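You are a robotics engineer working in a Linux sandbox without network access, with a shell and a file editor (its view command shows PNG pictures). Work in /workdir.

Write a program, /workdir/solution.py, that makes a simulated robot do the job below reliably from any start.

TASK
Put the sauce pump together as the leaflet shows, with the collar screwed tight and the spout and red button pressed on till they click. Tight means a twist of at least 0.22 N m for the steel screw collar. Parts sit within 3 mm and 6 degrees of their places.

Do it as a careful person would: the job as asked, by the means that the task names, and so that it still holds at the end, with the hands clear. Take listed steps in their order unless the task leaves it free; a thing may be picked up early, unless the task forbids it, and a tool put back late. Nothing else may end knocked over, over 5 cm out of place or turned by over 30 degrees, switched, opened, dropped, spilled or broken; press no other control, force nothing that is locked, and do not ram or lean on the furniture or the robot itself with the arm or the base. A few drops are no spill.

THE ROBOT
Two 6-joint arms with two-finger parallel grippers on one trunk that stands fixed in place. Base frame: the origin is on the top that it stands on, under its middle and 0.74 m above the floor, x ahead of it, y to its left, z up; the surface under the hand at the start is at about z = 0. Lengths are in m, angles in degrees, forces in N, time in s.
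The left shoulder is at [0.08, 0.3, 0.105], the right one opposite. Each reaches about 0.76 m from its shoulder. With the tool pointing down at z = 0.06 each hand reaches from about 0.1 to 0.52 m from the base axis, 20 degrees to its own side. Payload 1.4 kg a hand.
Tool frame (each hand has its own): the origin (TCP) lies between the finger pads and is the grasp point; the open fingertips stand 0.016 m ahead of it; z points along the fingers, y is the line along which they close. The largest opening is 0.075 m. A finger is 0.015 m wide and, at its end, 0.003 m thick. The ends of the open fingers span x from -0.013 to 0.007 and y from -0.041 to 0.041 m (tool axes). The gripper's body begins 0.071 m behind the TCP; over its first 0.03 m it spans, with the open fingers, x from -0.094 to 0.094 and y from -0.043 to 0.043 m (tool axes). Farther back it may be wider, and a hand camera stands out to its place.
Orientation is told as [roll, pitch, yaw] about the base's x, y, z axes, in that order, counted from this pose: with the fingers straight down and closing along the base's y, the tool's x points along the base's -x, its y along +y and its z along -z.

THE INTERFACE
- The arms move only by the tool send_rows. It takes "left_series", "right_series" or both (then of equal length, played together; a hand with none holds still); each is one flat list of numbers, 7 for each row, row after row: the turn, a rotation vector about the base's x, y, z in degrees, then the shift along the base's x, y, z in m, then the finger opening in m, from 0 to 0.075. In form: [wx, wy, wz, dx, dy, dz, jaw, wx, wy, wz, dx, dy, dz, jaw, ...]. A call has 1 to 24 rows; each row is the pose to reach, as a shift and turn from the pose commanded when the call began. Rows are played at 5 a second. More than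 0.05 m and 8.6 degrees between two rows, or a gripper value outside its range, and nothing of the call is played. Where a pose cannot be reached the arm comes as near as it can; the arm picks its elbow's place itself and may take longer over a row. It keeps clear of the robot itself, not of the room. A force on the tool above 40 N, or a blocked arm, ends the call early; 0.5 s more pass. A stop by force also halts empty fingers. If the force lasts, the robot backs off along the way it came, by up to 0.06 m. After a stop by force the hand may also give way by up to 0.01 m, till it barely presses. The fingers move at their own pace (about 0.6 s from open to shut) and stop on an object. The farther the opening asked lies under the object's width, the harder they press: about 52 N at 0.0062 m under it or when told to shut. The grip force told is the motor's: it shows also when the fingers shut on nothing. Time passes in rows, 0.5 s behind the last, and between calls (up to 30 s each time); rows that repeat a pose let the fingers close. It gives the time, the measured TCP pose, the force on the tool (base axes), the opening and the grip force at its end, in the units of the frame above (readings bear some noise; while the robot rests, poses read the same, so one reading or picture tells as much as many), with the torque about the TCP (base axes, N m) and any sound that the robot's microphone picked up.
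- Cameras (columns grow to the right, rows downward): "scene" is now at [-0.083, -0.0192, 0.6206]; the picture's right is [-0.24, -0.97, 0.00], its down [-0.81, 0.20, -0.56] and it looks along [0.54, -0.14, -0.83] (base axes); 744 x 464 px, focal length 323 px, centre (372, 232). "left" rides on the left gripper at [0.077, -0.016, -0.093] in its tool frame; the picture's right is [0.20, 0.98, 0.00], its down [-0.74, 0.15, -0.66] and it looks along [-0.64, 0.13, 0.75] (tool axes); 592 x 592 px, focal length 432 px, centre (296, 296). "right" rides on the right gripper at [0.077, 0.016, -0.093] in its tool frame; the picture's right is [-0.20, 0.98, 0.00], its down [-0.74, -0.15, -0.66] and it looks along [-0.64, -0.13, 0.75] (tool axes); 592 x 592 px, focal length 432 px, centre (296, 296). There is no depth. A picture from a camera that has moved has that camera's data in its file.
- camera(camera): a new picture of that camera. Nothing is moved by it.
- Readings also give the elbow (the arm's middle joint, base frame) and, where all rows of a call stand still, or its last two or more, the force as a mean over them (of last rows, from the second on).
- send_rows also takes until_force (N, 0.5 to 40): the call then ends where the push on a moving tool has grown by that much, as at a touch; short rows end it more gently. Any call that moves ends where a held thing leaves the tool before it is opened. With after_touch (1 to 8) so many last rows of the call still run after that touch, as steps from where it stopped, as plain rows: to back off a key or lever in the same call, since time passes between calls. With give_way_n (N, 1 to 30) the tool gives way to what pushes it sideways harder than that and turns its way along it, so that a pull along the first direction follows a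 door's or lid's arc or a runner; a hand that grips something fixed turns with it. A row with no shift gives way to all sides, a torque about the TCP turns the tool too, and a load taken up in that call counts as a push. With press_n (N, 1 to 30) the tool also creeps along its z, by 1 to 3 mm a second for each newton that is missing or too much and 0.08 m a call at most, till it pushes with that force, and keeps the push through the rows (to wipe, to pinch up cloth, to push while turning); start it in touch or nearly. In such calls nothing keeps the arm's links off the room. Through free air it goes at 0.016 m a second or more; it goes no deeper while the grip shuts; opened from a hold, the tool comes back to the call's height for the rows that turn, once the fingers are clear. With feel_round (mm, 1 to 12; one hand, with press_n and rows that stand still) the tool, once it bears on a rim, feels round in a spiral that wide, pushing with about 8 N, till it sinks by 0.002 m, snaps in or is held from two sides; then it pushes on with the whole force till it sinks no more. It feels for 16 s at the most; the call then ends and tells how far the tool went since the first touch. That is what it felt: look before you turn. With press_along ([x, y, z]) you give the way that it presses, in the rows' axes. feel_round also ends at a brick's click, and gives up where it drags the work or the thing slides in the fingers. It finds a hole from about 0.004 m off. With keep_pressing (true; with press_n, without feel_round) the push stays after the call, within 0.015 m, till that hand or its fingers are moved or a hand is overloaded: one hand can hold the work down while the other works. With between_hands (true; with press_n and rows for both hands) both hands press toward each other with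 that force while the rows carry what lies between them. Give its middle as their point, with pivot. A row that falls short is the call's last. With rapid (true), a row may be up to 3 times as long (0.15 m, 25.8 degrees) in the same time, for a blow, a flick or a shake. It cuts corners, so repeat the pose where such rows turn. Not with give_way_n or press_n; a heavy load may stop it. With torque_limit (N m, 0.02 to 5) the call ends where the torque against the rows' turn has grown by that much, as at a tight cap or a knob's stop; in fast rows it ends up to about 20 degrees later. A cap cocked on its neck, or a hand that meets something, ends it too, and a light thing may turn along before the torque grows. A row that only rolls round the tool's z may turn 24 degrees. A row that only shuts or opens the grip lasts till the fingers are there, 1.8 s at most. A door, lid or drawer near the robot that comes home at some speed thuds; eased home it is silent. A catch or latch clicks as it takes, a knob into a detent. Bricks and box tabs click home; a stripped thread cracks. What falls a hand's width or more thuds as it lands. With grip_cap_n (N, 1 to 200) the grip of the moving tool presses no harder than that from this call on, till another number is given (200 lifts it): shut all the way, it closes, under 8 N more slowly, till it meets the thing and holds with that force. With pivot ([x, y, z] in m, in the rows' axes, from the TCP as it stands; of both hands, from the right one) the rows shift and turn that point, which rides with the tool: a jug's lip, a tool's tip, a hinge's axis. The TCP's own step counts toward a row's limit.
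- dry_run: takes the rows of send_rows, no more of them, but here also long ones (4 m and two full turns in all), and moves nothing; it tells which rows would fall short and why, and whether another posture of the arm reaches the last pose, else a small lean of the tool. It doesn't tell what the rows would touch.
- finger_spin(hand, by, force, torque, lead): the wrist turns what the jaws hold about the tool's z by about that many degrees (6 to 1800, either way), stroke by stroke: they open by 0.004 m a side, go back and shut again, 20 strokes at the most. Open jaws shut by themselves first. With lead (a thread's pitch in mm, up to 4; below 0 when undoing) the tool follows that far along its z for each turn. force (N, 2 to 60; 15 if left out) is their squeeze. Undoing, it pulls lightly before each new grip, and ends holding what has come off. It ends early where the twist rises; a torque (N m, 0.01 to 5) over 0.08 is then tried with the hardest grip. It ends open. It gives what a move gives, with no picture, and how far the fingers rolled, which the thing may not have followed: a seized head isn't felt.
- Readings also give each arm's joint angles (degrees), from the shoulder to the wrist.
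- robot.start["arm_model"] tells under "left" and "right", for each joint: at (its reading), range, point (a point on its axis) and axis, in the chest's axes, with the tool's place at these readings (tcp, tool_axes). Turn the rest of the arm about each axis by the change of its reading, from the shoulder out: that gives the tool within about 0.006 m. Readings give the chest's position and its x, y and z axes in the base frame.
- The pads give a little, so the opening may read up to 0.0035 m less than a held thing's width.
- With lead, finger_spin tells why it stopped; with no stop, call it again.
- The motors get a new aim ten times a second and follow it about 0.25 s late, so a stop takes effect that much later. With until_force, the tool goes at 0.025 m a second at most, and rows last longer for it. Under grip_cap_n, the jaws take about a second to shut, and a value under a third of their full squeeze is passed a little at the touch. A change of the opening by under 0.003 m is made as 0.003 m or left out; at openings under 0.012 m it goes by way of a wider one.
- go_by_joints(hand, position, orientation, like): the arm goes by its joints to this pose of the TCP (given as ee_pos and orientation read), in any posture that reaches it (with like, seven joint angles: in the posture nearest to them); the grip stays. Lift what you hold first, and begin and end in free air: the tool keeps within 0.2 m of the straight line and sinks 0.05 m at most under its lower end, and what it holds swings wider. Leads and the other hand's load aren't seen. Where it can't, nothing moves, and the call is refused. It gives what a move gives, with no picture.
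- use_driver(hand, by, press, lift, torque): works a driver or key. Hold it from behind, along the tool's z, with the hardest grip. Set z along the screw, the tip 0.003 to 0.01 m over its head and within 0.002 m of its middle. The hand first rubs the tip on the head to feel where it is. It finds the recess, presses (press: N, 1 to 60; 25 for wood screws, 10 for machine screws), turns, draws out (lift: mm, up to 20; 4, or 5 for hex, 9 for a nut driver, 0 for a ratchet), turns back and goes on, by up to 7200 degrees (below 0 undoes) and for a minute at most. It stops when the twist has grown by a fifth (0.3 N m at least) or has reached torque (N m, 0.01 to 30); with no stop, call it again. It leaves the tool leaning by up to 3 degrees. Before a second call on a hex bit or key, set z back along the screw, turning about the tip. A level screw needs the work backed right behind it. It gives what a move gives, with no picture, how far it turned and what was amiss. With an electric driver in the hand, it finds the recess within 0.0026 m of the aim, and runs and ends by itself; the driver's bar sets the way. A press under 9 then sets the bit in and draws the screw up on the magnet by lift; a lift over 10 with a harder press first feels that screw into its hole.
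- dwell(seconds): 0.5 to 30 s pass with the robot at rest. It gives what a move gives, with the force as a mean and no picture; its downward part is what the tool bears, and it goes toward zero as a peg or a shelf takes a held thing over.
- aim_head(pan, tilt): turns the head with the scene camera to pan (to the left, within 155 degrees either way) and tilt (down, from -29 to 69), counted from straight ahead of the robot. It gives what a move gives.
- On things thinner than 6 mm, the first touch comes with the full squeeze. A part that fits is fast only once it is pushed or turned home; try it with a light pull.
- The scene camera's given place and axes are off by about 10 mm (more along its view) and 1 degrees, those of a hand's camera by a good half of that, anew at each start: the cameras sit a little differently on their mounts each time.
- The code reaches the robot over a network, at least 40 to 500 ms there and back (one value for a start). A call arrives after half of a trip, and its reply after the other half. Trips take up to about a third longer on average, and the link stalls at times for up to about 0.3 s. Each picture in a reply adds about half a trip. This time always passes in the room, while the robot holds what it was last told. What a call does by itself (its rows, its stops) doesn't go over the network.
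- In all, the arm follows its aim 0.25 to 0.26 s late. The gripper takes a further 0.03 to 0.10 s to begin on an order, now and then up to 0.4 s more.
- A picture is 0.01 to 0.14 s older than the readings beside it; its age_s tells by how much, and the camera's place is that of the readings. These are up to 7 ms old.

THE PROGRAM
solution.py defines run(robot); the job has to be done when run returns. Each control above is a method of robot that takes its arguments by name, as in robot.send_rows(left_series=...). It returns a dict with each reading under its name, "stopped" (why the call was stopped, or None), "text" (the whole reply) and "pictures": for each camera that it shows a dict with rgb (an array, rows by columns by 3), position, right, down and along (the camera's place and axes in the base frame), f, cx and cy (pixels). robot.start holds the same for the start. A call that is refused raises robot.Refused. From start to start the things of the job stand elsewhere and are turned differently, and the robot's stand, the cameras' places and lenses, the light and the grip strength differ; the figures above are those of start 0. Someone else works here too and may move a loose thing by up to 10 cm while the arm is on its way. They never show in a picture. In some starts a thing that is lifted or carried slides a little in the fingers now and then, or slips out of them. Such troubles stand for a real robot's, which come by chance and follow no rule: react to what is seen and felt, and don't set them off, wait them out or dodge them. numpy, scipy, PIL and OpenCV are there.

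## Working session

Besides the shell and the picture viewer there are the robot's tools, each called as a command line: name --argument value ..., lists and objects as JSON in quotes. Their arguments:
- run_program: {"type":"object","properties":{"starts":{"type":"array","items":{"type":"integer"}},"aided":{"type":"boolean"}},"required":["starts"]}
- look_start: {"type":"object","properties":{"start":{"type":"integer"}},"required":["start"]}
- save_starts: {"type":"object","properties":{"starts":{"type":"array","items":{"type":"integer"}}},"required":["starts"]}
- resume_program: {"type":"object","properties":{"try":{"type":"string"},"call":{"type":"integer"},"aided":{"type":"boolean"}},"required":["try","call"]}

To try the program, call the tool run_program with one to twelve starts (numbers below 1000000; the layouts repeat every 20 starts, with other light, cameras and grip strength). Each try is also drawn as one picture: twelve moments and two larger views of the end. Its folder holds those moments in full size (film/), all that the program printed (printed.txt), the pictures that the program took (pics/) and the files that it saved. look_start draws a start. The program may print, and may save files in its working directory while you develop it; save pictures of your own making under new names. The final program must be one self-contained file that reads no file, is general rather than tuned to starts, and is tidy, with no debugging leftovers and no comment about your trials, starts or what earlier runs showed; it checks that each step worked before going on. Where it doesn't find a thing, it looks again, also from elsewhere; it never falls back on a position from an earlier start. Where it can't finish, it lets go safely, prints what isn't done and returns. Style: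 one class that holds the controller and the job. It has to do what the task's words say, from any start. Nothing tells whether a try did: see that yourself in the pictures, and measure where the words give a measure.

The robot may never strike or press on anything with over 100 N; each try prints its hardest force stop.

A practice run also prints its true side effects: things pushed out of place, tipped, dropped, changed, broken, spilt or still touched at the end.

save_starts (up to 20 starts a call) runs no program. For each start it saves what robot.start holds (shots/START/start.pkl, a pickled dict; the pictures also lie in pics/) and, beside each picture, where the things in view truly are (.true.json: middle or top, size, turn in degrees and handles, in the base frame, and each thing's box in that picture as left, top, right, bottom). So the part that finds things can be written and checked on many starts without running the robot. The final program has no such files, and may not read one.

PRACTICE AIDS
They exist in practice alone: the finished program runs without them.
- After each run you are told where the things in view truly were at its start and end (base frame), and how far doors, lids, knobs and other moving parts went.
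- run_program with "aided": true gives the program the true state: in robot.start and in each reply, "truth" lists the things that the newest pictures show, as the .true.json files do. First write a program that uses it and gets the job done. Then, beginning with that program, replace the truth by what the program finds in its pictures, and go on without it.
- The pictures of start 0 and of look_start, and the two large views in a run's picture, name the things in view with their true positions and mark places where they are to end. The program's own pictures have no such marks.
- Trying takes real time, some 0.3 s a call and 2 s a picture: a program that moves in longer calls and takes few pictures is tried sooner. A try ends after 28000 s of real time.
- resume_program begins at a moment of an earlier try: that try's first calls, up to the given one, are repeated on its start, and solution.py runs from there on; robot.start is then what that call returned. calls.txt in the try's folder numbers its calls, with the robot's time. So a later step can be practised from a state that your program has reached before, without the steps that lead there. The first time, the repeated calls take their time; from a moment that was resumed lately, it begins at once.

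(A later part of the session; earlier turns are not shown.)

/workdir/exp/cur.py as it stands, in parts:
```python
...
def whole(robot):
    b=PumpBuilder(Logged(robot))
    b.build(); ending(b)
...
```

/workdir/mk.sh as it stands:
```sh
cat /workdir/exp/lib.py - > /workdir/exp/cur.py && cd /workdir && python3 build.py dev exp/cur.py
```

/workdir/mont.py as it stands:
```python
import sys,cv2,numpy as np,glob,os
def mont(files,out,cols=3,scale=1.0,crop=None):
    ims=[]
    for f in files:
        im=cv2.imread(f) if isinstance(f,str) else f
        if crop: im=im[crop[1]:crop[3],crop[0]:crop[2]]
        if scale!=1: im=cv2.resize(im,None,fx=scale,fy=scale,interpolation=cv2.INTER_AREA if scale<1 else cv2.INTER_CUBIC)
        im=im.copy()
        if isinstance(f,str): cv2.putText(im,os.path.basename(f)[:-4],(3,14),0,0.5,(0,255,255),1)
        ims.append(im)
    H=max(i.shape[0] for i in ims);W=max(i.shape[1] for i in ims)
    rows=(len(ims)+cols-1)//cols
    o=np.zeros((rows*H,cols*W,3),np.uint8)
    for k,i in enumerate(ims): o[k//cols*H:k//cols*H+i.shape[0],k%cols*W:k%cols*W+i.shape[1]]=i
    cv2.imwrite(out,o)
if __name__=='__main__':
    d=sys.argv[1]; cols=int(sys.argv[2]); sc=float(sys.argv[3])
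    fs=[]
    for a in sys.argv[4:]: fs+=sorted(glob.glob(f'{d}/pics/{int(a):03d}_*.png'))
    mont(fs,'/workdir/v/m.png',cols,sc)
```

```bash
cd /workdir; cat src/d_see.py
```

```text
    # ---- seeing

    def look(self, camera):
        view = new_view(camera, self.robot.camera(camera=camera)["pictures"][camera])
        view.joints = {hand: self.joints(hand) for hand in SIDE}
        view.openings = {hand: self.reading[hand + "_width"] for hand in SIDE}
        view.play = np.zeros(6)
        view.n = getattr(self.robot, 'n', 0)  # dev
        self.cover(view)
        if self.load and self.load.name == "spring":
            ends = carry(self.seen(view)["spring"], [0 * Z, 0.05 * Z])
            if abs(unit(ends[1] - ends[0]) @ unit(ends[0])) < 0.7:
                view.coiling = np.float32(unit(np.diff(pixels(view, ends), axis=0)[0]))
        return view

    def eye(self, view, steps):
        """The true pose of a view's camera, with trial steps of the calibration and of this view alone."""
        still = np.zeros(6)
        if view.camera == "scene":
            return view.told @ nudged(self.mount["scene"], steps.get("scene", still))
        tool = self.arm(view.camera, view.joints[view.camera], steps.get(view.camera, 0))[0]
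        return nudged(tool, view.play + steps.get(id(view), still)) @ self.mount[view.camera]

    def cover(self, view):
        """Mark where the arms are in the way."""
        view.cover[:] = 9
        back = inv(self.eye(view, {}))
        for hand in SIDE:
            tool, ends = self.arm(hand, view.joints[hand])
            for finger in carry(back @ tool, finger_corners(view.openings[hand]).reshape(-1, 3)).reshape(2, -1, 4, 3):
                for corners in np.concatenate([finger[:-1], finger[1:]], 1):
                    cover_hull(view, corners, 3 if hand == view.camera else 4)
            if hand == view.camera:
                view.cover[-100:] = 0
            else:
                for frame, beads_here in ((tool, body_beads(hand)), (np.eye(4), link_beads(ends))):
                    cover_beads(view, carry(back @ frame, beads_here[:, :3]), np.minimum(beads_here[:, 3] + 0.003, 0.045))

    def moved(self, steps):
        """The things' poses after these steps. What is loose stays on its ground, what is built goes with the pump."""
        frames = dict(self.things)
        for name in frames.keys() & steps.keys():
            frames[name] = nudged(frames[name], steps[name], middle(name))
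            if name not in self.built:
                frames[name] = laid(name, frames[name], lowest(name, self.things[name]))
        if "pump" in steps:
            shift = nudged(self.things["jar"], steps["pump"], NECK) @ inv(self.things["jar"])
            frames.update({name: shift @ frames[name] for name in self.built})
        return frames

    def regripped(self, steps):
        """The held part's pose in the tool frame after these steps."""
        return nudged(self.load.grip, steps.get(self.load.name, np.zeros(6)), inv(self.load.grip)[:3, 3])

    def seen(self, view, steps=None):
        """The poses of all things in the frame of a view's camera."""
        steps = steps or {}
        frames = self.moved(steps)
        if self.load:
            hand = self.load.hand
            frames[self.load.name] = self.arm(hand, view.joints[hand], steps.get(hand, 0))[0] @ self.regripped(steps)
        back = inv(self.eye(view, steps))
        return {name: back @ frame for name, frame in frames.items()}

    def freedom(self, name, shift=0.01):
        """How far a thing's pose may be off, in place and turn."""
        if self.load and name == self.load.name:
            # The spring's outline is too soft to tell one hand camera how far away it is.
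            scales = {"spout": (1, 1, 1, 4, 1, 4), "ball": 0, "spring": "scene" not in self.onlookers}
            return np.array([0.004, 0.001, 0.004, 1.5, 4, 1.5]) * scales.get(name, 1)
        if name in self.built:
            return np.array([0.0003, 0.0003, 0.0005, 0.3, 0.3, 1.5 if name == "lid" else 0.3]) * (name != "jar")
        tip = 10 * (10 < abs(slant(self.things[name]) - 90) < 88)
        return np.array([shift, shift, 0, tip, tip, 10])

    def estimate(self, views, names, reaches, more, start):
        """The steps that fit the named things, and any more unknowns, to the views."""
        spreads = {**{name: self.freedom(name) for name in names}, **more}
        return adjust(lambda trial: [(view, self.seen(view, trial)) for view in views], spreads, names, reaches, start)

    def fit(self, views, names, reaches, more=None, starts=({},)):
        """Fit from each of the starts, and take over the result that the views bear out best."""
        results = [self.estimate(views, names, reaches, more or {}, start) for start in starts]
        steps = max(results, key=lambda result: self.shows(views, names, result)[0] if len(results) > 1 else 0)
        self.things = self.moved(steps)
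        self.mount["scene"] = nudged(self.mount["scene"], steps.get("scene", np.zeros(6)))
        self.trim = {hand: self.trim[hand] + steps.get(hand, 0) for hand in SIDE}
        if self.load:
            self.load.grip = self.regripped(steps)
        for view in views:
            view.play = view.play + steps.get(id(view), 0)

    def shows(self, views, names, steps=None):
        """The share of these things' outlines that the views bear out, and the number of points looked at."""
        shares, counts = np.array([support(view, self.seen(view, steps), name) for view in views for name in names]).T
        return shares @ counts / max(counts.sum(), 1), counts.sum()

    def likely_places(self, name, view, count):
        """Where on and round the board a view has unexplained edges with a thing's colour."""
        places = np.array(list(product(np.arange(-0.25, 0.25, 0.005), np.arange(-0.5, 0.5, 0.005), [BOARD_TOP])))
        places = carry(self.things["board"], places) + middle(name)
        points = carry(inv(self.eye(view, {})), places)
        shown = in_sight(view, points) & (places[:, 0] > 0.08) & (np.abs(places[:, 1]) < 0.56)
        if shown.any():
            scale = zoom(view, pose(np.median(points[shown], 0)))
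            free = unexplained(view, self.seen(view)) + np.float32(0.15)
            busy = ramp(norm(np.dstack(slopes(tone(view) - blur(tone(view), 4))), axis=2), 3, 9)
            cue = blur(busy * free, 4 * scale) * suits(view, name, scale) * free
            width = {"jar": 35, "lid": 25, "barrel": 14}.get(name, 9)
            score = sample(blur(cue, width * scale), pixels(view, points)[None])[0] * shown
            for _ in range(count):
                if score.max() > 0.02:
                    yield places[score.argmax()]
                    score *= norm(places - places[score.argmax()], axis=1) > 0.025 + size(name) / 3

    def guesses(self, name, view, near):
        """Poses in which a thing may rest, near a pose or wherever a view suggests, the likeliest first."""
        step = 0.0015 + 0.043 * size(name)
        shifts, best = pose(square(step, 12 if name in ("barrel", "piston") else 8)), {}
        seen, eye = self.seen(view), self.eye(view, {})
        count = {"collar": 16, "jar": 3, "lid": 3, "button": 3}.get(name, 7)
        for index, place in enumerate(self.likely_places(name, view, count) if near is None else [carry(near, middle(name))]):
            for attitude in attitudes(name, self.things["board"], place, np.degrees(2 * step / size(name)), self.failures > 0):
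                centre, ray = carry(attitude, middle(name)), place - eye[:3, 3]
                base = pose(place + ray * (centre - place)[2] / ray[2] - centre) @ attitude
                score = evidence(view, {**seen, name: inv(eye) @ base}, name, inv(eye) @ shifts @ base, 640 * step)
                kind = index, lowest(name, attitude) > 0.006, slant(attitude) // 12, slant(attitude) > 80 and bearing(attitude[:3, 2]) // 120
                if score.max() > best.get(kind, (-np.inf,))[0]:
                    best[kind] = score.max(), shifts[score.argmax()] @ base
        ranked = [frame for _, frame in sorted(best.values(), key=lambda guess: -guess[0])]
        return (frame for frame in [near] * (near is not None) + ranked if self.credible(name, frame))

    def credible(self, name, frame):
        """Whether a thing can rest in this pose, and hasn't been looked for there in vain."""
        centre = carry(frame, middle(name))
        return can_rest(name, frame, self.things) and all(norm(centre - place) > 0.02 for place in self.refuted.get(name, ()))

    def refute(self, name, frame):
        """Note that a thing isn't to be had where it was taken to be."""
        self.things.pop(name, None)
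        self.refuted.setdefault(name, []).append(carry(frame, middle(name)))

    def find(self, name, views, near=None, least=10):
        """Search the first view for a thing and check the guesses in all views. Tells how clearly it shows, or 0."""
        self.things.pop(name, None)
        results = [(0, None)]
        for guess in list(islice(self.guesses(name, views[0], near), 8)):
            self.things[name] = guess
            self.fit(views, [name], (12, 8, 4, 3))
            share, count = self.shows(views, [name])
            frame = self.things.pop(name)
            if share > 0.45 and self.credible(name, frame):
                results.append((count * (share - 0.35) * (1.1 if slant(frame) < 1 else 1) * (3 if name == "ball" else 1), frame))
        weight, frame = max(results, key=lambda result: result[0])
        self.note = round(weight)  # dev
        self.say('find', name, views[0].camera, round(weight), frame is not None and frame[:3, 3] * 1000)  # dev
        if weight < least:
            return 0
        self.things[name] = frame
        if name == "jar":
            self.label_vote = 0
            self.read_label(views)
        return weight

    def read_label(self, views):
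        """Turn the jar's pose round if these and earlier views have its label on the other side."""
        patch = np.array(list(product(np.linspace(-0.03, 0.03, 9), [-0.0505], np.linspace(0.05, 0.07, 5))))
        vote = self.label_vote
        for view, side in product(views, (1, -1)):
            seen, points = self.seen(view), patch * (1, side, 1)
            facing = max(-side * unit(inv(seen["jar"])[:3, 3] - points[22])[1] - 0.1, 0)
            red = sample(colours(view)["red"], pixels(view, carry(seen["jar"], points))[None])[0]
            vote += side * facing * ((red - 0.2) * unhidden(view, seen, "jar", points)).mean()
        if vote < 0:
            self.things["jar"] = self.things["jar"] @ turned(Z, 180)
        self.label_vote = abs(vote)

    def find_board(self, view):
        """The board, whose known size also corrects the scene camera, and the leaflet behind it."""
        green = cv2.morphologyEx(np.uint8(colours(view)["green"] > 0.5), cv2.MORPH_OPEN, disc(2))
        _, labels, stats, _ = cv2.connectedComponentsWithStats(green)
        areas = stats[:, cv2.CC_STAT_AREA] * (np.arange(len(stats)) > 0)
        spots = np.argwhere(np.isin(labels, np.flatnonzero(areas > max(areas.max() / 10, 500))))[:, ::-1]
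        if not len(spots):
            return False
        centre, _, angle = cv2.minAreaRect(on_level(view, view.told, spots, BOARD_TOP)[:, :2].astype(np.float32))
        self.things["board"] = pose((*centre, 0), spin(Z, wrapped(angle, 90)))
        self.fit([view], ["board"], (20, 12, 6, 4), {"scene": SCENE_SPREAD})
        seen, back, trials = self.seen(view), inv(self.eye(view, {})), []
        for side, yaw in product((-0.2, 0, 0.2), range(-12, 13, 3)):
            base = pose(self.things["board"][:3, 3] + (0.18, side, 0), spin(Z, yaw))
            frames = pose(square(0.006, 17)) @ base
            score = evidence(view, {**seen, "leaflet": back @ base}, "leaflet", back @ frames, 4)
            trials.append((score.max(), frames[score.argmax()]))
        self.things["leaflet"] = max(trials, key=lambda trial: trial[0])[1]
        self.fit([view], ["board", "leaflet"], (10, 6, 4), {"scene": SCENE_SPREAD})
        return self.shows([view], ["board"])[0] > 0.4

    def search(self, views, names, spreads, blurred_by, count=500):
        """Search at random, ever more finely, for the steps under which the views show the named things."""
        spread = np.concatenate(list(spreads.values()))
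        cuts = np.cumsum([len(values) for values in spreads.values()])[:-1]
        best = np.zeros((1, len(spread)))
        for width, softness in ((1, 1), (0.5, 0.75), (0.3, 0.55), (0.15, 0.35), (0.08, 0.2)):
            trials = np.vstack([best, self.chance.choice(best, count) + width * self.chance.normal(size=(count, len(spread)))])
            steps, score = dict(zip(spreads, np.split(trials * spread, cuts, 1))), -(trials ** 2).sum(1) / 4
            for view in views:
                stacks = {name: np.broadcast_to(frames, (len(trials), 4, 4)) for name, frames in self.seen(view, steps).items()}
                seen = {name: frames[0] for name, frames in stacks.items()}
                score += sum(evidence(view, seen, name, stacks[name], softness * blurred_by) * (1 + 2 * (name in LANDMARKS))
                             for name in names)
            best = trials[np.argsort(-score)[:15]]
        return dict(zip(spreads, np.split(best[0] * spread, cuts)))

    def rough_trim(self, views):
        """Search for an arm's joint offsets: steps under which its views show the known things, or None."""
        hand, names = views[0].camera, list(self.things)
        spread = ARM_SPREAD + np.r_[1, np.zeros(5), 0.01, 0.01, 0]
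        spreads = {hand: spread} | dict.fromkeys(names, np.zeros(6)) | {id(view): PLAY_SPREAD for view in views}
        for _ in range(4):
            steps = self.estimate(views, names, (16, 12, 8, 5, 4), spreads, self.search(views, names, {hand: spread}, 14, 1500))
            shares, counts = np.transpose([self.shows([view], names, steps) for view in views])
            self.note += [shares.round(2)]  # dev
            if (counts > 40).sum() > 2 and shares[counts > 40].min() > 0.4:
                return {key: step for key, step in steps.items() if key not in names}
        return None

    def register(self, view):
        """Correct what is known of a hand's pose, for the posture that it has now, by the things in its view."""
        names, spreads = [name for name in self.things if name != "spring"], {view.camera: DRIFT_SPREAD}
        things, starts = self.things, ({}, self.search([view], names, spreads, 6))
        self.fit([view], names, (10, 7, 5, 3), {name: self.freedom(name) / 10 for name in names} | spreads, starts)
        self.things = things

    def find_pump(self, views, shift, turn):
        """Search the first view for the pump, which may have been shifted and turned by about so much."""
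        spreads = {"pump": np.array([shift, shift, 0, 0, 0, turn])}
        starts = {}, *(self.search(views[:1], self.built, spreads, 8 + 200 * shift, 2000) for _ in range(3))
        self.fit(views, self.built, (12, 8, 5, 3), spreads, starts)

    def fit_pump(self, views, names, more=None):
        """Fit the pump, the named parts and the hands' poses to close views. Tells how well the pump shows in them."""
        spreads = dict.fromkeys(SIDE, DRIFT_SPREAD / 2) | dict.fromkeys(LANDMARKS, PLAY_SPREAD)
        self.fit(views, [*names, *self.built, *LANDMARKS], (6, 4, 3, 3, 2), spreads | {"pump": PUMP_SPREAD} | (more or {}))
        return self.shows(views, self.built)[0]

    def review(self, views):
        """Find anew what the views don't show in its known place; the first is searched. Tells whether a thing moved."""
        before = dict(self.things)
        if self.built and self.missed(views[0], self.built):
            self.find_pump(views, 0.055, 20)
            share, count = self.shows(views, self.built)
            self.say('pump missed', round(share, 2), count, (self.things['jar'] - before['jar'])[:3, 3] * 1000)  # dev
            if share < 0.45 or count < 80:
                self.things = dict(before)
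        for name in FINDING_ORDER:
            if name in before and name not in self.built and self.missed(views[0], [name]) and not self.find(name, views):
                self.things[name] = before[name]
        if "ball" in self.things.keys() - set(self.built) and norm((before["ball"] - before.get("rest", 0))[:2, 3]) < 0.008:
            self.things["ball"] = self.things["rest"] @ inv(before["rest"]) @ before["ball"]
        return not all(same_place(name, before[name], self.things[name]) for name in before)

    def missed(self, view, names):
        """Whether a view should show these things, and doesn't."""
        slack = {view.camera: SCENE_SPREAD / 20} if view.camera == "scene" else {}
        share, count = self.shows([view], names, self.estimate([view], names, (4, 4), slack, {}))
        return count > 12 and share < 0.35

    def calibrate(self, scene, views):
        """Fit both arms' joint offsets, the scene camera and the known things to all these views at once."""
        start = {}
        self.note = []  # dev
        for hand in SIDE:
            start.update(self.rough_trim([view for view in views if view.camera == hand]) or {})
            if hand not in start:
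                return False
        spreads = {name: self.freedom(name, 0.05) for name in self.things} | {id(view): PLAY_SPREAD for view in views}
        spreads |= {"scene": SCENE_SPREAD, "left": ARM_SPREAD, "right": ARM_SPREAD}
        self.fit([scene, *views], list(self.things), (8, 6, 4, 3, 3), spreads, [start])
        self.calibrated = dict(self.trim)
        for view in (scene, *views):
            self.cover(view)
        return True
```

```bash
cd /workdir; python3 mont.py runs/044_start1018 3 0.7 133 134 141 142 156 157
```

```text
(no output)
```

View /workdir/v/m.png

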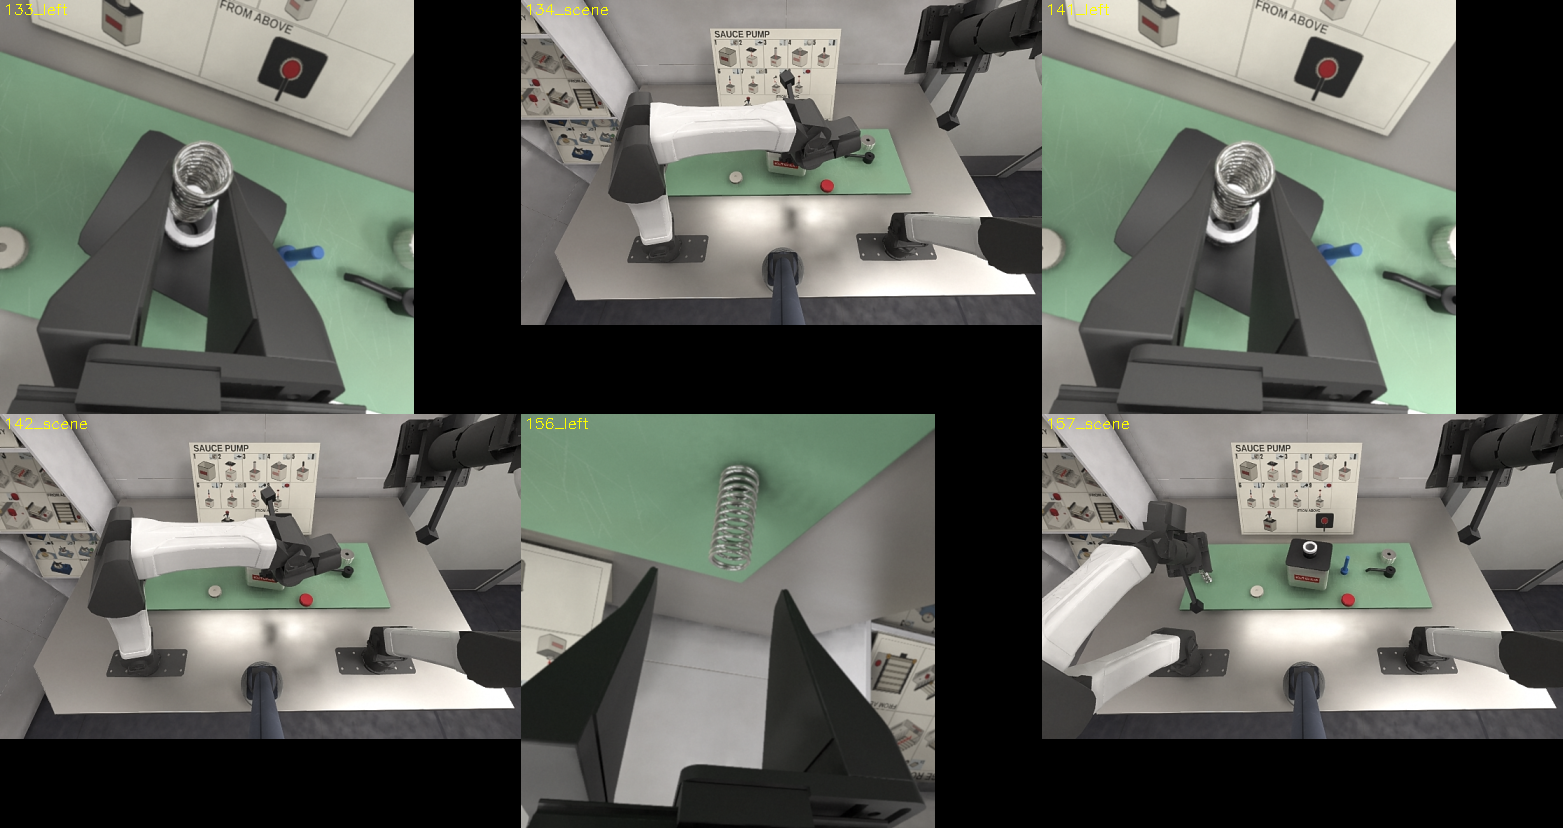

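```bash
cd /workdir; cat src/e_plan.py
```

```text
    # ---- planning

    def hand_beads(self, hand, opening, spare=()):
        """Spheres that wrap a hand and its load, in the tool frame."""
        points = [finger_points(opening)]
        if self.load and self.load.hand == hand and self.load.name not in spare:
            points.append(carry(self.load.grip, np.vstack(skin(self.load.name))))
        heels = [beads((-0.048, y, -0.042), (-0.078, y, -0.064), 3, 0.013) for y in np.array([1, -1]) * (opening / 2 + 0.01)]
        return np.vstack([at_height(np.vstack(points), 0), body_beads(hand), *heels])

    def arm_beads(self, hand, joints, rigid):
        """Centres and radii of the spheres that wrap an arm beyond its shoulder, at each of these joint readings."""
        tools, ends = self.arm(hand, joints)
        centres = np.concatenate([carry(tools, rigid[:, :3]), link_beads(ends)[..., SHOULDER_BEADS:, :3]], -2)
        return centres, np.r_[rigid[:, 3], LINK_RADII[SHOULDER_BEADS:]]

    def gaps(self, hand, joints, opening, spare=(), other=None):
        """At each of these joint readings, the least gap to the floor, to the things and the room, and to the robot.

        other holds the joint readings of the other arm, which is taken as parked without them.
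        """
        centres, radii = self.arm_beads(hand, joints, self.hand_beads(hand, opening, spare))
        floor = (centres[..., 2] - radii - floor_under(self.things["board"], centres, -0.005)).min(1)
        gap = (np.minimum(0.66 - centres[..., 0], 0.56 - centres[..., 1]) - radii).min(1)
        for name in self.things.keys() - {"board", *spare}:
            local = carry(inv(self.things[name]), centres)
            near = (norm(local - middle(name), axis=-1) < size(name) + 0.09).any(0)
            gap = np.minimum(gap, (distance(name, local[:, near], name == "jar") - radii[near]).min(1, initial=9))
        idle, few = OTHER[hand], thinned(radii)
        other = self.solve(idle, stance(idle, *PARKED)) if other is None else other
        points, sizes = self.arm_beads(idle, other, self.hand_beads(idle, OPEN))
        trunk = beads(arm_foot(idle), arm_foot(idle) + 0.2 * Z, 7, 0.082)
        robot = np.vstack([MAST, trunk, np.c_[points, sizes + 0.055][thinned(sizes)]])
        apart = (cdist(centres[:, few].reshape(-1, 3), robot[:, :3]) - robot[:, 3]).min(1)
        apart = (apart.reshape(len(centres), -1) - radii[few]).min(1)
        wide = self.hand_beads(hand, OPEN, spare)  # the robot guards itself against fingers that are wide open
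        own = [own_gap(wide[thinned(wide[:, 3])], *posture) for posture in (forward(joints), self.arm(hand, joints))]
        steady = norm(forward(joints)[1][:, -2, :2], axis=1) - 0.04  # with its wrist over its foot the arm swings at random
        return np.array([floor, gap, np.min([apart, steady, np.min(own, 0) + self.daring], 0)])

    def ease(self, hand, tools, opening, spare=(), other=None):
        """How easily the hand takes each of a stack of tool poses, from 0 for not at all to 1."""
        joints = self.solve(hand, tools).reshape(-1, 6)
        ease = ramp(joint_room(joints), 1, 16)
        reached = np.flatnonzero(ease)
        for first in range(0, len(reached), 100):
            some = reached[first:first + 100]
            floor, *gaps = self.gaps(hand, joints[some], opening, spare, other)
            ease[some] = np.minimum(ease[some], ramp(np.min(gaps, 0), 0.001, 0.014) * (floor > 0))
        return (ease * (1 - np.nan_to_num(np.abs(joints[:, 4:]).sum(1)) / 1500)).reshape(tools.shape[:-2])

    def crowding(self, hand, stops):
        """How crowded the way through these joint readings is: 0 with ample room, over 1 if it may touch something."""
        way = joint_way([self.joints(hand), *stops], 0.012)
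        places = forward(way)[0][:, :3, 3]
        gaps = self.gaps(hand, way, self.opening[hand], other=self.joints(OTHER[hand]))
        need = np.minimum(gaps[:, :1] + 0.15 * norm(places - places[0], axis=1),
                          np.maximum(gaps[:, -1:], 0) + 0.15 * norm(places - places[-1], axis=1))
        touch = np.maximum(np.minimum(need - 0.01, [[0.012], [0.012], [0]]) - gaps, 0).sum()
        return 1 + touch if touch else max((np.minimum(need - 0.002, [[0.03], [0.03], [0.015]]) - gaps).max(), 0)

    def route(self, hand, goal, patience=0):
        """Joint readings by way of which the arm gets to a tool pose clear of everything, or None.

        Where no usual way is free, the best one is bent at random, so many times at the most.
        """
        ends = np.array([self.joints(hand), self.solve(hand, goal)])
        if joint_room(ends[1]) < 0:
            return None
        above = np.clip(self.solve(hand, pose(0.12 * Z) @ np.array([self.tool(hand), goal])), JOINT_LOW, JOINT_HIGH)
        rises = [(self.solve(hand, stance(hand, *posture)) - ends) * (0, 1, 1, 1, 1, 0) for posture in (PARKED, TUCKED)]
        least, best = np.inf, None
        for rise, shares in product([*rises, np.nan_to_num(above - ends)], sorted(product((0, 0.2, 0.5, 1), repeat=2), key=sum)):
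            stops = np.vstack([ends + rise * np.array(shares)[:, None], ends[1]])
            least, best = min((least, best), (self.crowding(hand, stops), stops), key=lambda way: way[0])
            if least == 0:
                return stops
        best = np.array([(ends[0] + best[0]) / 2, best[0], (best[0] + best[1]) / 2, *best[1:]])
        for _ in range(patience * (least > 1)):
            bend = np.outer([*self.chance.integers(2, size=4), 0], self.chance.normal(size=6)) * self.chance.choice((3, 8, 20))
            stops = np.clip(best + bend, JOINT_LOW, JOINT_HIGH)
            least, best = min((least, best), (self.crowding(hand, stops), stops), key=lambda way: way[0])
            if least < 0.005:
                break
        return best if least < 1 else None

    def seats(self, name):
        """The poses that a part may have on the jar, at the height of the jar's foot."""
        return self.things["jar"] @ turned(Z, np.arange(0, 360, PERIOD.get(name, 10)))

    def seat_ease(self, hand, name, seats, held):
        """How easily the hand brings a part, held like this, down into each of these seats."""
        heights = np.stack(np.broadcast_arrays(entry(name) + HOVER, release_height(name, held)), -1)
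        tools = seats[..., None, :, :] @ pose(heights[..., None] * Z) @ held[..., None, :, :]
        return self.ease(hand, tools, gape(name), (name, *self.built[1:])).min(-1) * ~by_nozzle(held)

    def seating(self, hand, name):
        """How easily the hand seats a part, for each of its holds."""
        grid, liking = holds(name)
        if name == "ball":
            return self.seat_ease(hand, name, self.seats(name), BALL_HOLD).max() * liking
        seats = self.seats(name)[:, None, None] if name in PERIOD else self.things["jar"]
        return self.seat_ease(hand, name, seats, grid).max(0) * liking

    def approaches(self, hand, name, tools):
        """Two tool poses from which to come to each of these holds on a part, along the fingers or from above, and their ease."""
        starts = np.array([tools @ BACK_OFF, LIFT @ LIFT @ tools])
        return starts, np.minimum(self.ease(hand, starts, gape(name), (name,)).T, (1, 0.4)).T

    def handling(self, hand, name, tools, wish):
        """How easily the hand takes a part, or sets it down, at each of these tool poses that is wished for."""
        spare = (name, "rest") if name == "ball" else (name,)
        ease = np.minimum(wish, ramp(np.abs(tools[..., 2, 1]), 0.75, 0.1) * (tools[..., 2, 2] < -0.2))
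        for missed in (tool for side, tool in self.misses if side == hand):
            unlike = np.maximum(norm((tools - missed)[..., :3, 3], axis=-1) / 0.04, norm(tools - missed, axis=(-2, -1)))
            ease = ease * (0.4 + 0.6 * ramp(unlike, 0.3, 1))
        for step in (tools, LIFT @ tools):
            ease[ease > 0] = np.minimum(ease[ease > 0], self.ease(hand, step[ease > 0], gape(name), spare))
        ease[ease > 0] = np.minimum(ease[ease > 0], self.approaches(hand, name, tools[ease > 0])[1].max(0))
        return ease * (1 - 0.3 * ramp(norm(tools[..., :3, 3].mean(axis=(0, 1)) - arm_foot(hand)), 0.35, 0.65))

    def grasps(self, name, frame, wishes):
        """The ways to take a part from this pose: hand, pose and the merit of each hold, given each hand's wishes."""
        return [(hand, start, self.handling(hand, name, start @ holds(name)[0], wishes[hand]))
                for hand, start in product(SIDE, alike(name, frame))]

    def best_grasp(self, name, grasps, worth=1, stopover=None):
        """The best hold among these ways to take a part."""
        hand, start, merits = max(grasps, key=lambda grasp: grasp[2].max())
        best = np.unravel_index(merits.argmax(), merits.shape)
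        return SimpleNamespace(merit=merits[best] * worth, hand=hand, start=start, hold=holds(name)[0][best], stopover=stopover)

    def stopovers(self, name, near, toppled=False):
        """Poses in which a part may be set down on free parts of the board, the best places first."""
        board = self.things["board"]
        places = carry(board, square(0.01, 32))
        places = places[floor_under(board, places, 0.065 if name == "jar" else 0.045) > 0]
        others = np.vstack([carry(frame, np.vstack(skin(other))) for other, frame in self.things.items()
                            if other not in (name, "board")])
        room = cdist(places[:, :2], others[:, :2]).min(1) - {"jar": 0.07, "lid": 0.075}.get(name, 0.025)
        score = np.minimum(room, 0.02 if name == "jar" else 0.07) * 2 - norm(places[:, :2] - near, axis=1)
        for _ in range(6):
            place = places[score.argmax()]
            score[norm(places - place, axis=1) < 0.06] = -9
            for attitude in attitudes(name, board, place, 30, toppled):
                frame = pose(place - carry(attitude, middle(name)) * (1, 1, 0)) @ attitude
                level = slant(frame) < 1 or slant(frame) > 80
                if level and min(distance(name, carry(inv(frame), others))) > 0.008:
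                    yield frame

    def access(self, jar):
        """How little the pump, standing in this pose, would cramp the arms and keep them from the parts: 1 at best."""
        things, merits = self.things, [3 * (norm(jar[:2, 3] - arm_foot(hand)[:2]) - 0.15) for hand in SIDE]
        for name in things.keys() & PARTS.keys() - {"jar"}:
            self.things = {other: things[other] for other in (name, *LANDMARKS)}
            self.things |= {other: jar @ pose(PARTS[other].seat * Z) for other in list(PARTS)[:list(PARTS).index(name)]}
            merits.append(self.best_grasp(name, self.grasps(name, things[name], dict.fromkeys(SIDE, holds(name)[1]))).merit)
        self.things = things
        return np.prod(0.3 + 0.7 * ramp(np.array(merits), 0, 0.5))

    def best_way(self, name):
        """The best way to take a part: for its seat, or else for a stopover from which it can be taken for its seat."""
        frame, best = self.things[name], SimpleNamespace(merit=0)
        if name != "jar":
            seating = {hand: self.seating(hand, name) for hand in SIDE}
            best = self.best_grasp(name, self.grasps(name, frame, seating))
        if best.merit < 0.5 and name != "ball":
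            taking = self.grasps(name, frame, dict.fromkeys(SIDE, holds(name)[1]))
            limit = min(0.5, 0.69 * self.best_grasp(name, taking).merit)
            for stopover in self.stopovers(name, WORK_PLACE if name == "jar" else (0.32, np.clip(frame[1, 3], -0.2, 0.2))):
                if best.merit >= limit:
                    break
                there = [(hand, start, self.handling(hand, name, stopover @ holds(name)[0], merits)) for hand, start, merits in taking]
                option = self.best_grasp(name, there, 0.7, stopover)
                if option.merit > best.merit and name == "jar":
                    option.merit *= self.access(stopover)
                elif option.merit > best.merit:
                    option.merit = min(option.merit, self.best_grasp(name, self.grasps(name, stopover, seating), 0.7).merit)
                best = max(best, option, key=lambda way: way.merit)
        return best

    def righting(self, name):
        """The best way to take a toppled part and set it down so far turned that it drops onto its foot, or else its side."""
        frame, grid, best = self.things[name], righting_holds(name), SimpleNamespace(merit=0)
        starts = frame @ turned(Z, [0] if name == "spout" else np.arange(0, 360, 15))
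        tilts = np.outer([90] if slant(frame) > 120 else [5, 15, 25, 35], (1, -1)).ravel()
        ends = np.array(list(self.stopovers(name, (0.32, np.clip(frame[1, 3], -0.2, 0.2)))))
        ends = ends if name == "spout" else ends[:, None] @ turned(Z, np.arange(0, 360, 30))
        ends = laid(name, (ends[..., None, :, :] @ turned(Y, tilts)).reshape(-1, 4, 4), BOARD_TOP)
        for hand in SIDE:
            tools = starts[:, None] @ grid
            taking = self.handling(hand, name, tools, np.abs(tools[..., 2, 1]) < 0.15)
            for index in np.flatnonzero(taking.max(0) > best.merit):
                steps = [ends @ grid[index] @ step for step in (np.eye(4), BACK_OFF)]
                ease = self.ease(hand, np.array(steps), min(span(name, grid[index]) + 0.03, OPEN), (name,)).min(0)
                merits = np.minimum(ease, taking[:, index].max()) * (1 - slant(ends) / 200)
                if merits.max() > best.merit:
                    best = SimpleNamespace(merit=merits.max(), hand=hand, start=starts[taking[:, index].argmax()],
                                           hold=grid[index], stopover=ends[merits.argmax()])
        return best

    def plan(self, name):
        """How to take a part. Where there is no good way, the hand dares nearer to its arm, which the robot guards itself."""
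        for self.daring in (0, 0.005, 0.01):
            best = self.righting(name) if name in TOPPLED and slant(self.things[name]) > 60 else self.best_way(name)
            if best.merit > 0.08:
                break
        if best.merit <= 0:
            self.refute(name, self.things[name])
            raise RuntimeError(f"no hand can get at the {name}")
        return best
```

```bash
cd /workdir; cat src/f_job.py
```

```text
    # ---- skills

    def travel(self, hand, goal):
        """Bring the tool to a pose through free air."""
        self.trim[hand] = self.calibrated[hand]
        stops = self.route(hand, goal, 300)
        if stops is None: self.goal = goal; self.mark('noway')  # dev
        if stops is None or self.play(hand, stops):
            raise RuntimeError(f"the {hand} hand finds no free way")

    def park(self, *hands):
        """Bring these hands out of the way, in whichever order is free."""
        away = [hand for hand in hands if norm((self.tool(hand) - stance(hand, *PARKED))[:3, 3]) > 0.02]
        for hand in sorted(away, key=lambda hand: self.route(hand, stance(hand, *PARKED)) is None):
            self.travel(hand, stance(hand, *PARKED))

    def withdraw(self, hand):
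        """Take the open hand away from what lies between its fingers."""
        tool = self.tool(hand)
        up = tool[2, :3] * (1, 0, 1)  # in the plane of the fingers
        goals = tool @ pose([0.025 * up - 0.035 * Z, -0.06 * Z, 0.05 * up])
        ease = self.ease(hand, goals, self.opening[hand], other=self.joints(OTHER[hand]))
        if ease.any():
            self.glide(hand, goals[np.minimum(ease, 0.6).argmax()], 0.012)

    def grip(self, hand, opening, force=200):
        """Open or shut the fingers where they are, with this force at the most. Tells how far apart they end."""
        self.opening[hand] = opening
        self.act("send_rows", **{hand + "_series": [0, 0, 0, 0, 0, 0, opening] * 2}, grip_cap_n=force)
        return self.reading[hand + "_width"]

    def raise_arms(self):
        """Lift both hands straight up from the table, park them, and point the head at the work place."""
        for hand in SIDE:
            place = self.tool(hand)[:3, 3]
            rising = pose(place + np.linspace(0.02, 0.11, 5)[:, None] * Z, tool_turn(0, [1, 4, 10, 16, 22]))
            self.play(hand, np.minimum(self.solve(hand, rising), JOINT_HIGH - 2))
            self.play(hand, [self.solve(hand, stance(hand, *PARKED))])
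        self.act("aim_head", pan=0, tilt=55)

    def survey(self):
        """Calibrate the arms and cameras by views from well above the table, and find the things."""
        views = []
        for hand in SIDE:
            self.mount[hand] = find_mount(self.look(hand), self.told_mount[hand], self.reading[hand + "_width"])[0]
            for swing, *numbers in SURVEY:
                self.play(hand, [self.solve(hand, stance(hand, swing - 3 * self.failures, *numbers))])
                views.append(self.look(hand))
            self.play(hand, [self.solve(hand, stance(hand, *PARKED))])
        scene = self.look("scene")
        if not (self.find_board(scene) and self.find("lid", [scene]) and self.find("jar", [scene]) and self.calibrate(scene, views)):
            self.things = {}
            raise RuntimeError("the work place isn't as expected")
        for name in FINDING_ORDER:
            self.find(name, [scene, *views])
        for name in FINDING_ORDER:
            if name not in self.things and not any(self.find(name, [view, scene], least=CLEAR) for view in views):
                self.seek(name)
        self.seek("ball")
        self.snap([scene, views[0], views[3]], 'survey')  # dev
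        self.mark('survey')  # dev

    def lookouts(self):
        """Views of the table from one place after another, each with one from the head."""
        self.park(*SIDE)
        yield [self.look("scene")]
        for hand in SIDE:
            for swing, *numbers in LOOKOUTS:
                goal = stance(hand, swing - 4 * (self.failures % 4), *numbers)
                if self.route(hand, goal) is not None:
                    self.travel(hand, goal)
                    view = self.look(hand)
                    self.register(view)
                    yield [view, self.look("scene")]
            self.park(hand)

    def seek(self, name):
        """Look for a thing till it shows clearly, or else go by its best faint sighting. Tells whether it was found."""
        if name == "ball" and "rest" in self.things and self.credible(name, pose(0.01 * Z) @ self.things["rest"]):
            self.things[name] = pose(0.01 * Z) @ self.things["rest"]
            return True
        best = 0, None
        for views in self.lookouts():
            weight = self.find(name, views, least=5)
            if weight > CLEAR:
                return True
            best = max(best, (weight, self.things.pop(name, None)), key=lambda sighting: sighting[0])
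        if best[0]:
            self.things[name] = best[1]
        else:
            self.refuted.pop(name, None)
        return name in self.things

    def turn_over(self, name, view):
        """Swap the ends of a round part's pose if a close view bears that out better."""
        frame, share = self.things[name], self.shows([view], [name])[0]
        self.things[name] = end_over_end(name, frame)
        self.fit([view], [name], (8, 5, 3, 3))
        if self.shows([view], [name])[0] < share + 0.02:
            self.things[name] = frame

    def confirm(self, name, hand):
        """Measure a part's pose with the hand close to it. Tells whether the part and all else are as planned for."""
        view, scene, planned = self.look(hand), self.look("scene"), self.things[name]
        if self.review([scene]):
            return False
        self.register(view)
        starts = {}, self.search([view], [name], {name: self.freedom(name) / 3}, 3)
        self.fit([view], [name], (8, 5, 3, 3), {hand: DRIFT_SPREAD / 4}, starts)
        if self.failures and name in ("collar", "button"):
            self.turn_over(name, view)
        fitted, share = self.things[name], self.shows([view], [name])[0]
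        self.say('seen', round(share, 2), (fitted - planned)[:3, 3] * 1000, (self.trim[hand] - self.calibrated[hand]) * np.r_[[1] * 6, [1000] * 3])  # dev
        self.snap([view], 'take_' + name)  # dev
        if share < 0.6:
            found = self.find(name, [view, scene], fitted)
            if found and not same_place(name, fitted, self.things[name]):
                return False
            if not found and share < 0.38:
                self.refute(name, planned)
                self.find(name, [view, scene], least=CLEAR)
                return False
            self.things[name] = fitted
        return same_place(name, planned, fitted, 2.5)
```

```bash
cd /workdir; export OMP_NUM_THREADS=1 OPENBLAS_NUM_THREADS=1; cat dv.sh; cat t3.py; cat dev.py | head -70; sh mk.sh <<'E'
def run(robot): whole(robot)
E
```

```text
d=$(ls -d /workdir/runs/*_start${1}| tail -1); grep -v '   settle' $d/dev.txt | sed -n "/${2:-MARK survey}/,\$p" | cut -c1-${3:-230} | sed 's/  */ /g'; echo $d
import glob,re,sys,collections,numpy as np
from core import *
res=collections.defaultdict(list)
for d in sorted(sum((glob.glob('runs/'+p+'_*') for p in sys.argv[1:]),[])):
    name=None; tries=[]; prev=''
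    for l in open(d+'/dev.txt'):
        m=re.search(r'\] take (\w+)',l)
        if m: name=m.group(1)
        m=re.search(r'\] lower \[([^\]]*)\]',l)
        if m and 'sight' in prev and name!='ball':
            z=float(m.group(1).split()[2])/1000; touch=entry(name)-HOLLOW.get(name,0); ok=z<touch-(0.0035 if name in ("lid", "button") else 0.0055)
            res[name,d[-3:]].append(int(ok))
        prev=l
for nm in PARTS:
    v={k[1]:''.join(map(str,x)) for k,x in res.items() if k[0]==nm}
    print(nm,len(v),{k:x for k,x in v.items() if '0' in x})
from devlog import Logged
import pickle, os, time, resource
_T0=time.time()
np.set_printoptions(suppress=True,precision=1,linewidth=200,legacy='1.25')
def _say(self,*a):
    if isinstance(self.robot,Logged):
        with open('dev.txt','a') as f: print(f"[{self.robot.n} {self.reading['t']:.0f}s]",*a,*([f"wall {time.time()-_T0:.0f} cpu {time.process_time():.0f} mem {resource.getrusage(0).ru_maxrss//1024}"] if a[0] in('MARK','END') else []),file=f)
    elif os.environ.get('SAY'): print(*a)
def _state(self): return {k:v for k,v in self.__dict__.items() if k not in('robot','reading','views','note')}
def _mark(self,tag):
    if isinstance(self.robot,Logged):
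        pickle.dump(_state(self),open(f'st_{tag}.pkl','wb')); self.say('MARK',tag)
def _draw(b,view,names=None,sc=2,steps=None,cover=False):
    im=view.rgb[:,:,::-1].astype(np.uint8).copy()
    if cover: im[view.cover<5]=im[view.cover<5]//2+np.uint8([60,0,0])
    im=cv2.resize(im,None,fx=sc,fy=sc,interpolation=cv2.INTER_CUBIC); seen=b.seen(view,steps)
    for n in names or seen:
        for u in traced(view,seen,n)[1]: cv2.circle(im,tuple(np.round(((u+.5)*sc-.5)*16).astype(int)),int(16*.45*max(1,sc/2)),(255,0,255),-1,cv2.LINE_AA,4)
    return im
def _snap(self,views,tag,names=None):
    if isinstance(self.robot,Logged):
        cv2.imwrite(f'd_{self.robot.n:03d}_{tag}.jpg',np.hstack([cv2.resize(_draw(self,v,names,sc=1),(592,592)) if v.camera=='scene' else _draw(self,v,names,sc=1) for v in views]))
        pickle.dump((_state(self),[{k:w for k,w in v.__dict__.items() if k not in('rgb','layers','cover')} for v in views]),open(f'd_{self.robot.n:03d}_{tag}.pkl','wb'))
def _resume(robot,path,n):
    b=PumpBuilder.__new__(PumpBuilder); st=pickle.load(open(path,'rb')); b.__dict__.update(st if isinstance(st,dict) else st[0]); b.robot=Logged(robot); b.__dict__.setdefault('heading',dict.fromkeys(SIDE,np.zeros(6))); b.reading=robot.start; b.robot.n=n; return b
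def _tell(self,hand,tag=''):
    r=self.reading; rest=' '.join(dict.fromkeys(l for l in r['text'].split('\n') if not l.startswith(('left_','right_','t:','chest','head','left joints','right joints'))))
    self.say(tag,'tcp',self.tool(hand)[:3,3]*1000,'F',np.array(r.get(hand+'_mean force',r[hand+'_contact_force'])),'T',np.array(r[hand+'_wrist_torque'])*100,'w %.1f g %.0f'%(r[hand+'_width']*1000,r[hand+'_grasp_force']),'|',rest[:300])
PumpBuilder.say=_say; PumpBuilder.mark=_mark; PumpBuilder.snap=_snap; PumpBuilder.tell=_tell
import fcntl, ctypes, gc
_survey=PumpBuilder.survey
def _trim(): gc.collect(); ctypes.CDLL('libc.so.6').malloc_trim(0)
def _locked(self):
    if not isinstance(self.robot,Logged): return _survey(self)
    f=open(f'/tmp/survey{os.getpid()%997%3}.lock','w'); fcntl.flock(f,fcntl.LOCK_EX)
    try: _survey(self)
    finally: _trim(); f.close()
PumpBuilder.survey=_locked
_mark0=PumpBuilder.mark
PumpBuilder.mark=lambda self,tag:(_trim(),_mark0(self,tag))
```

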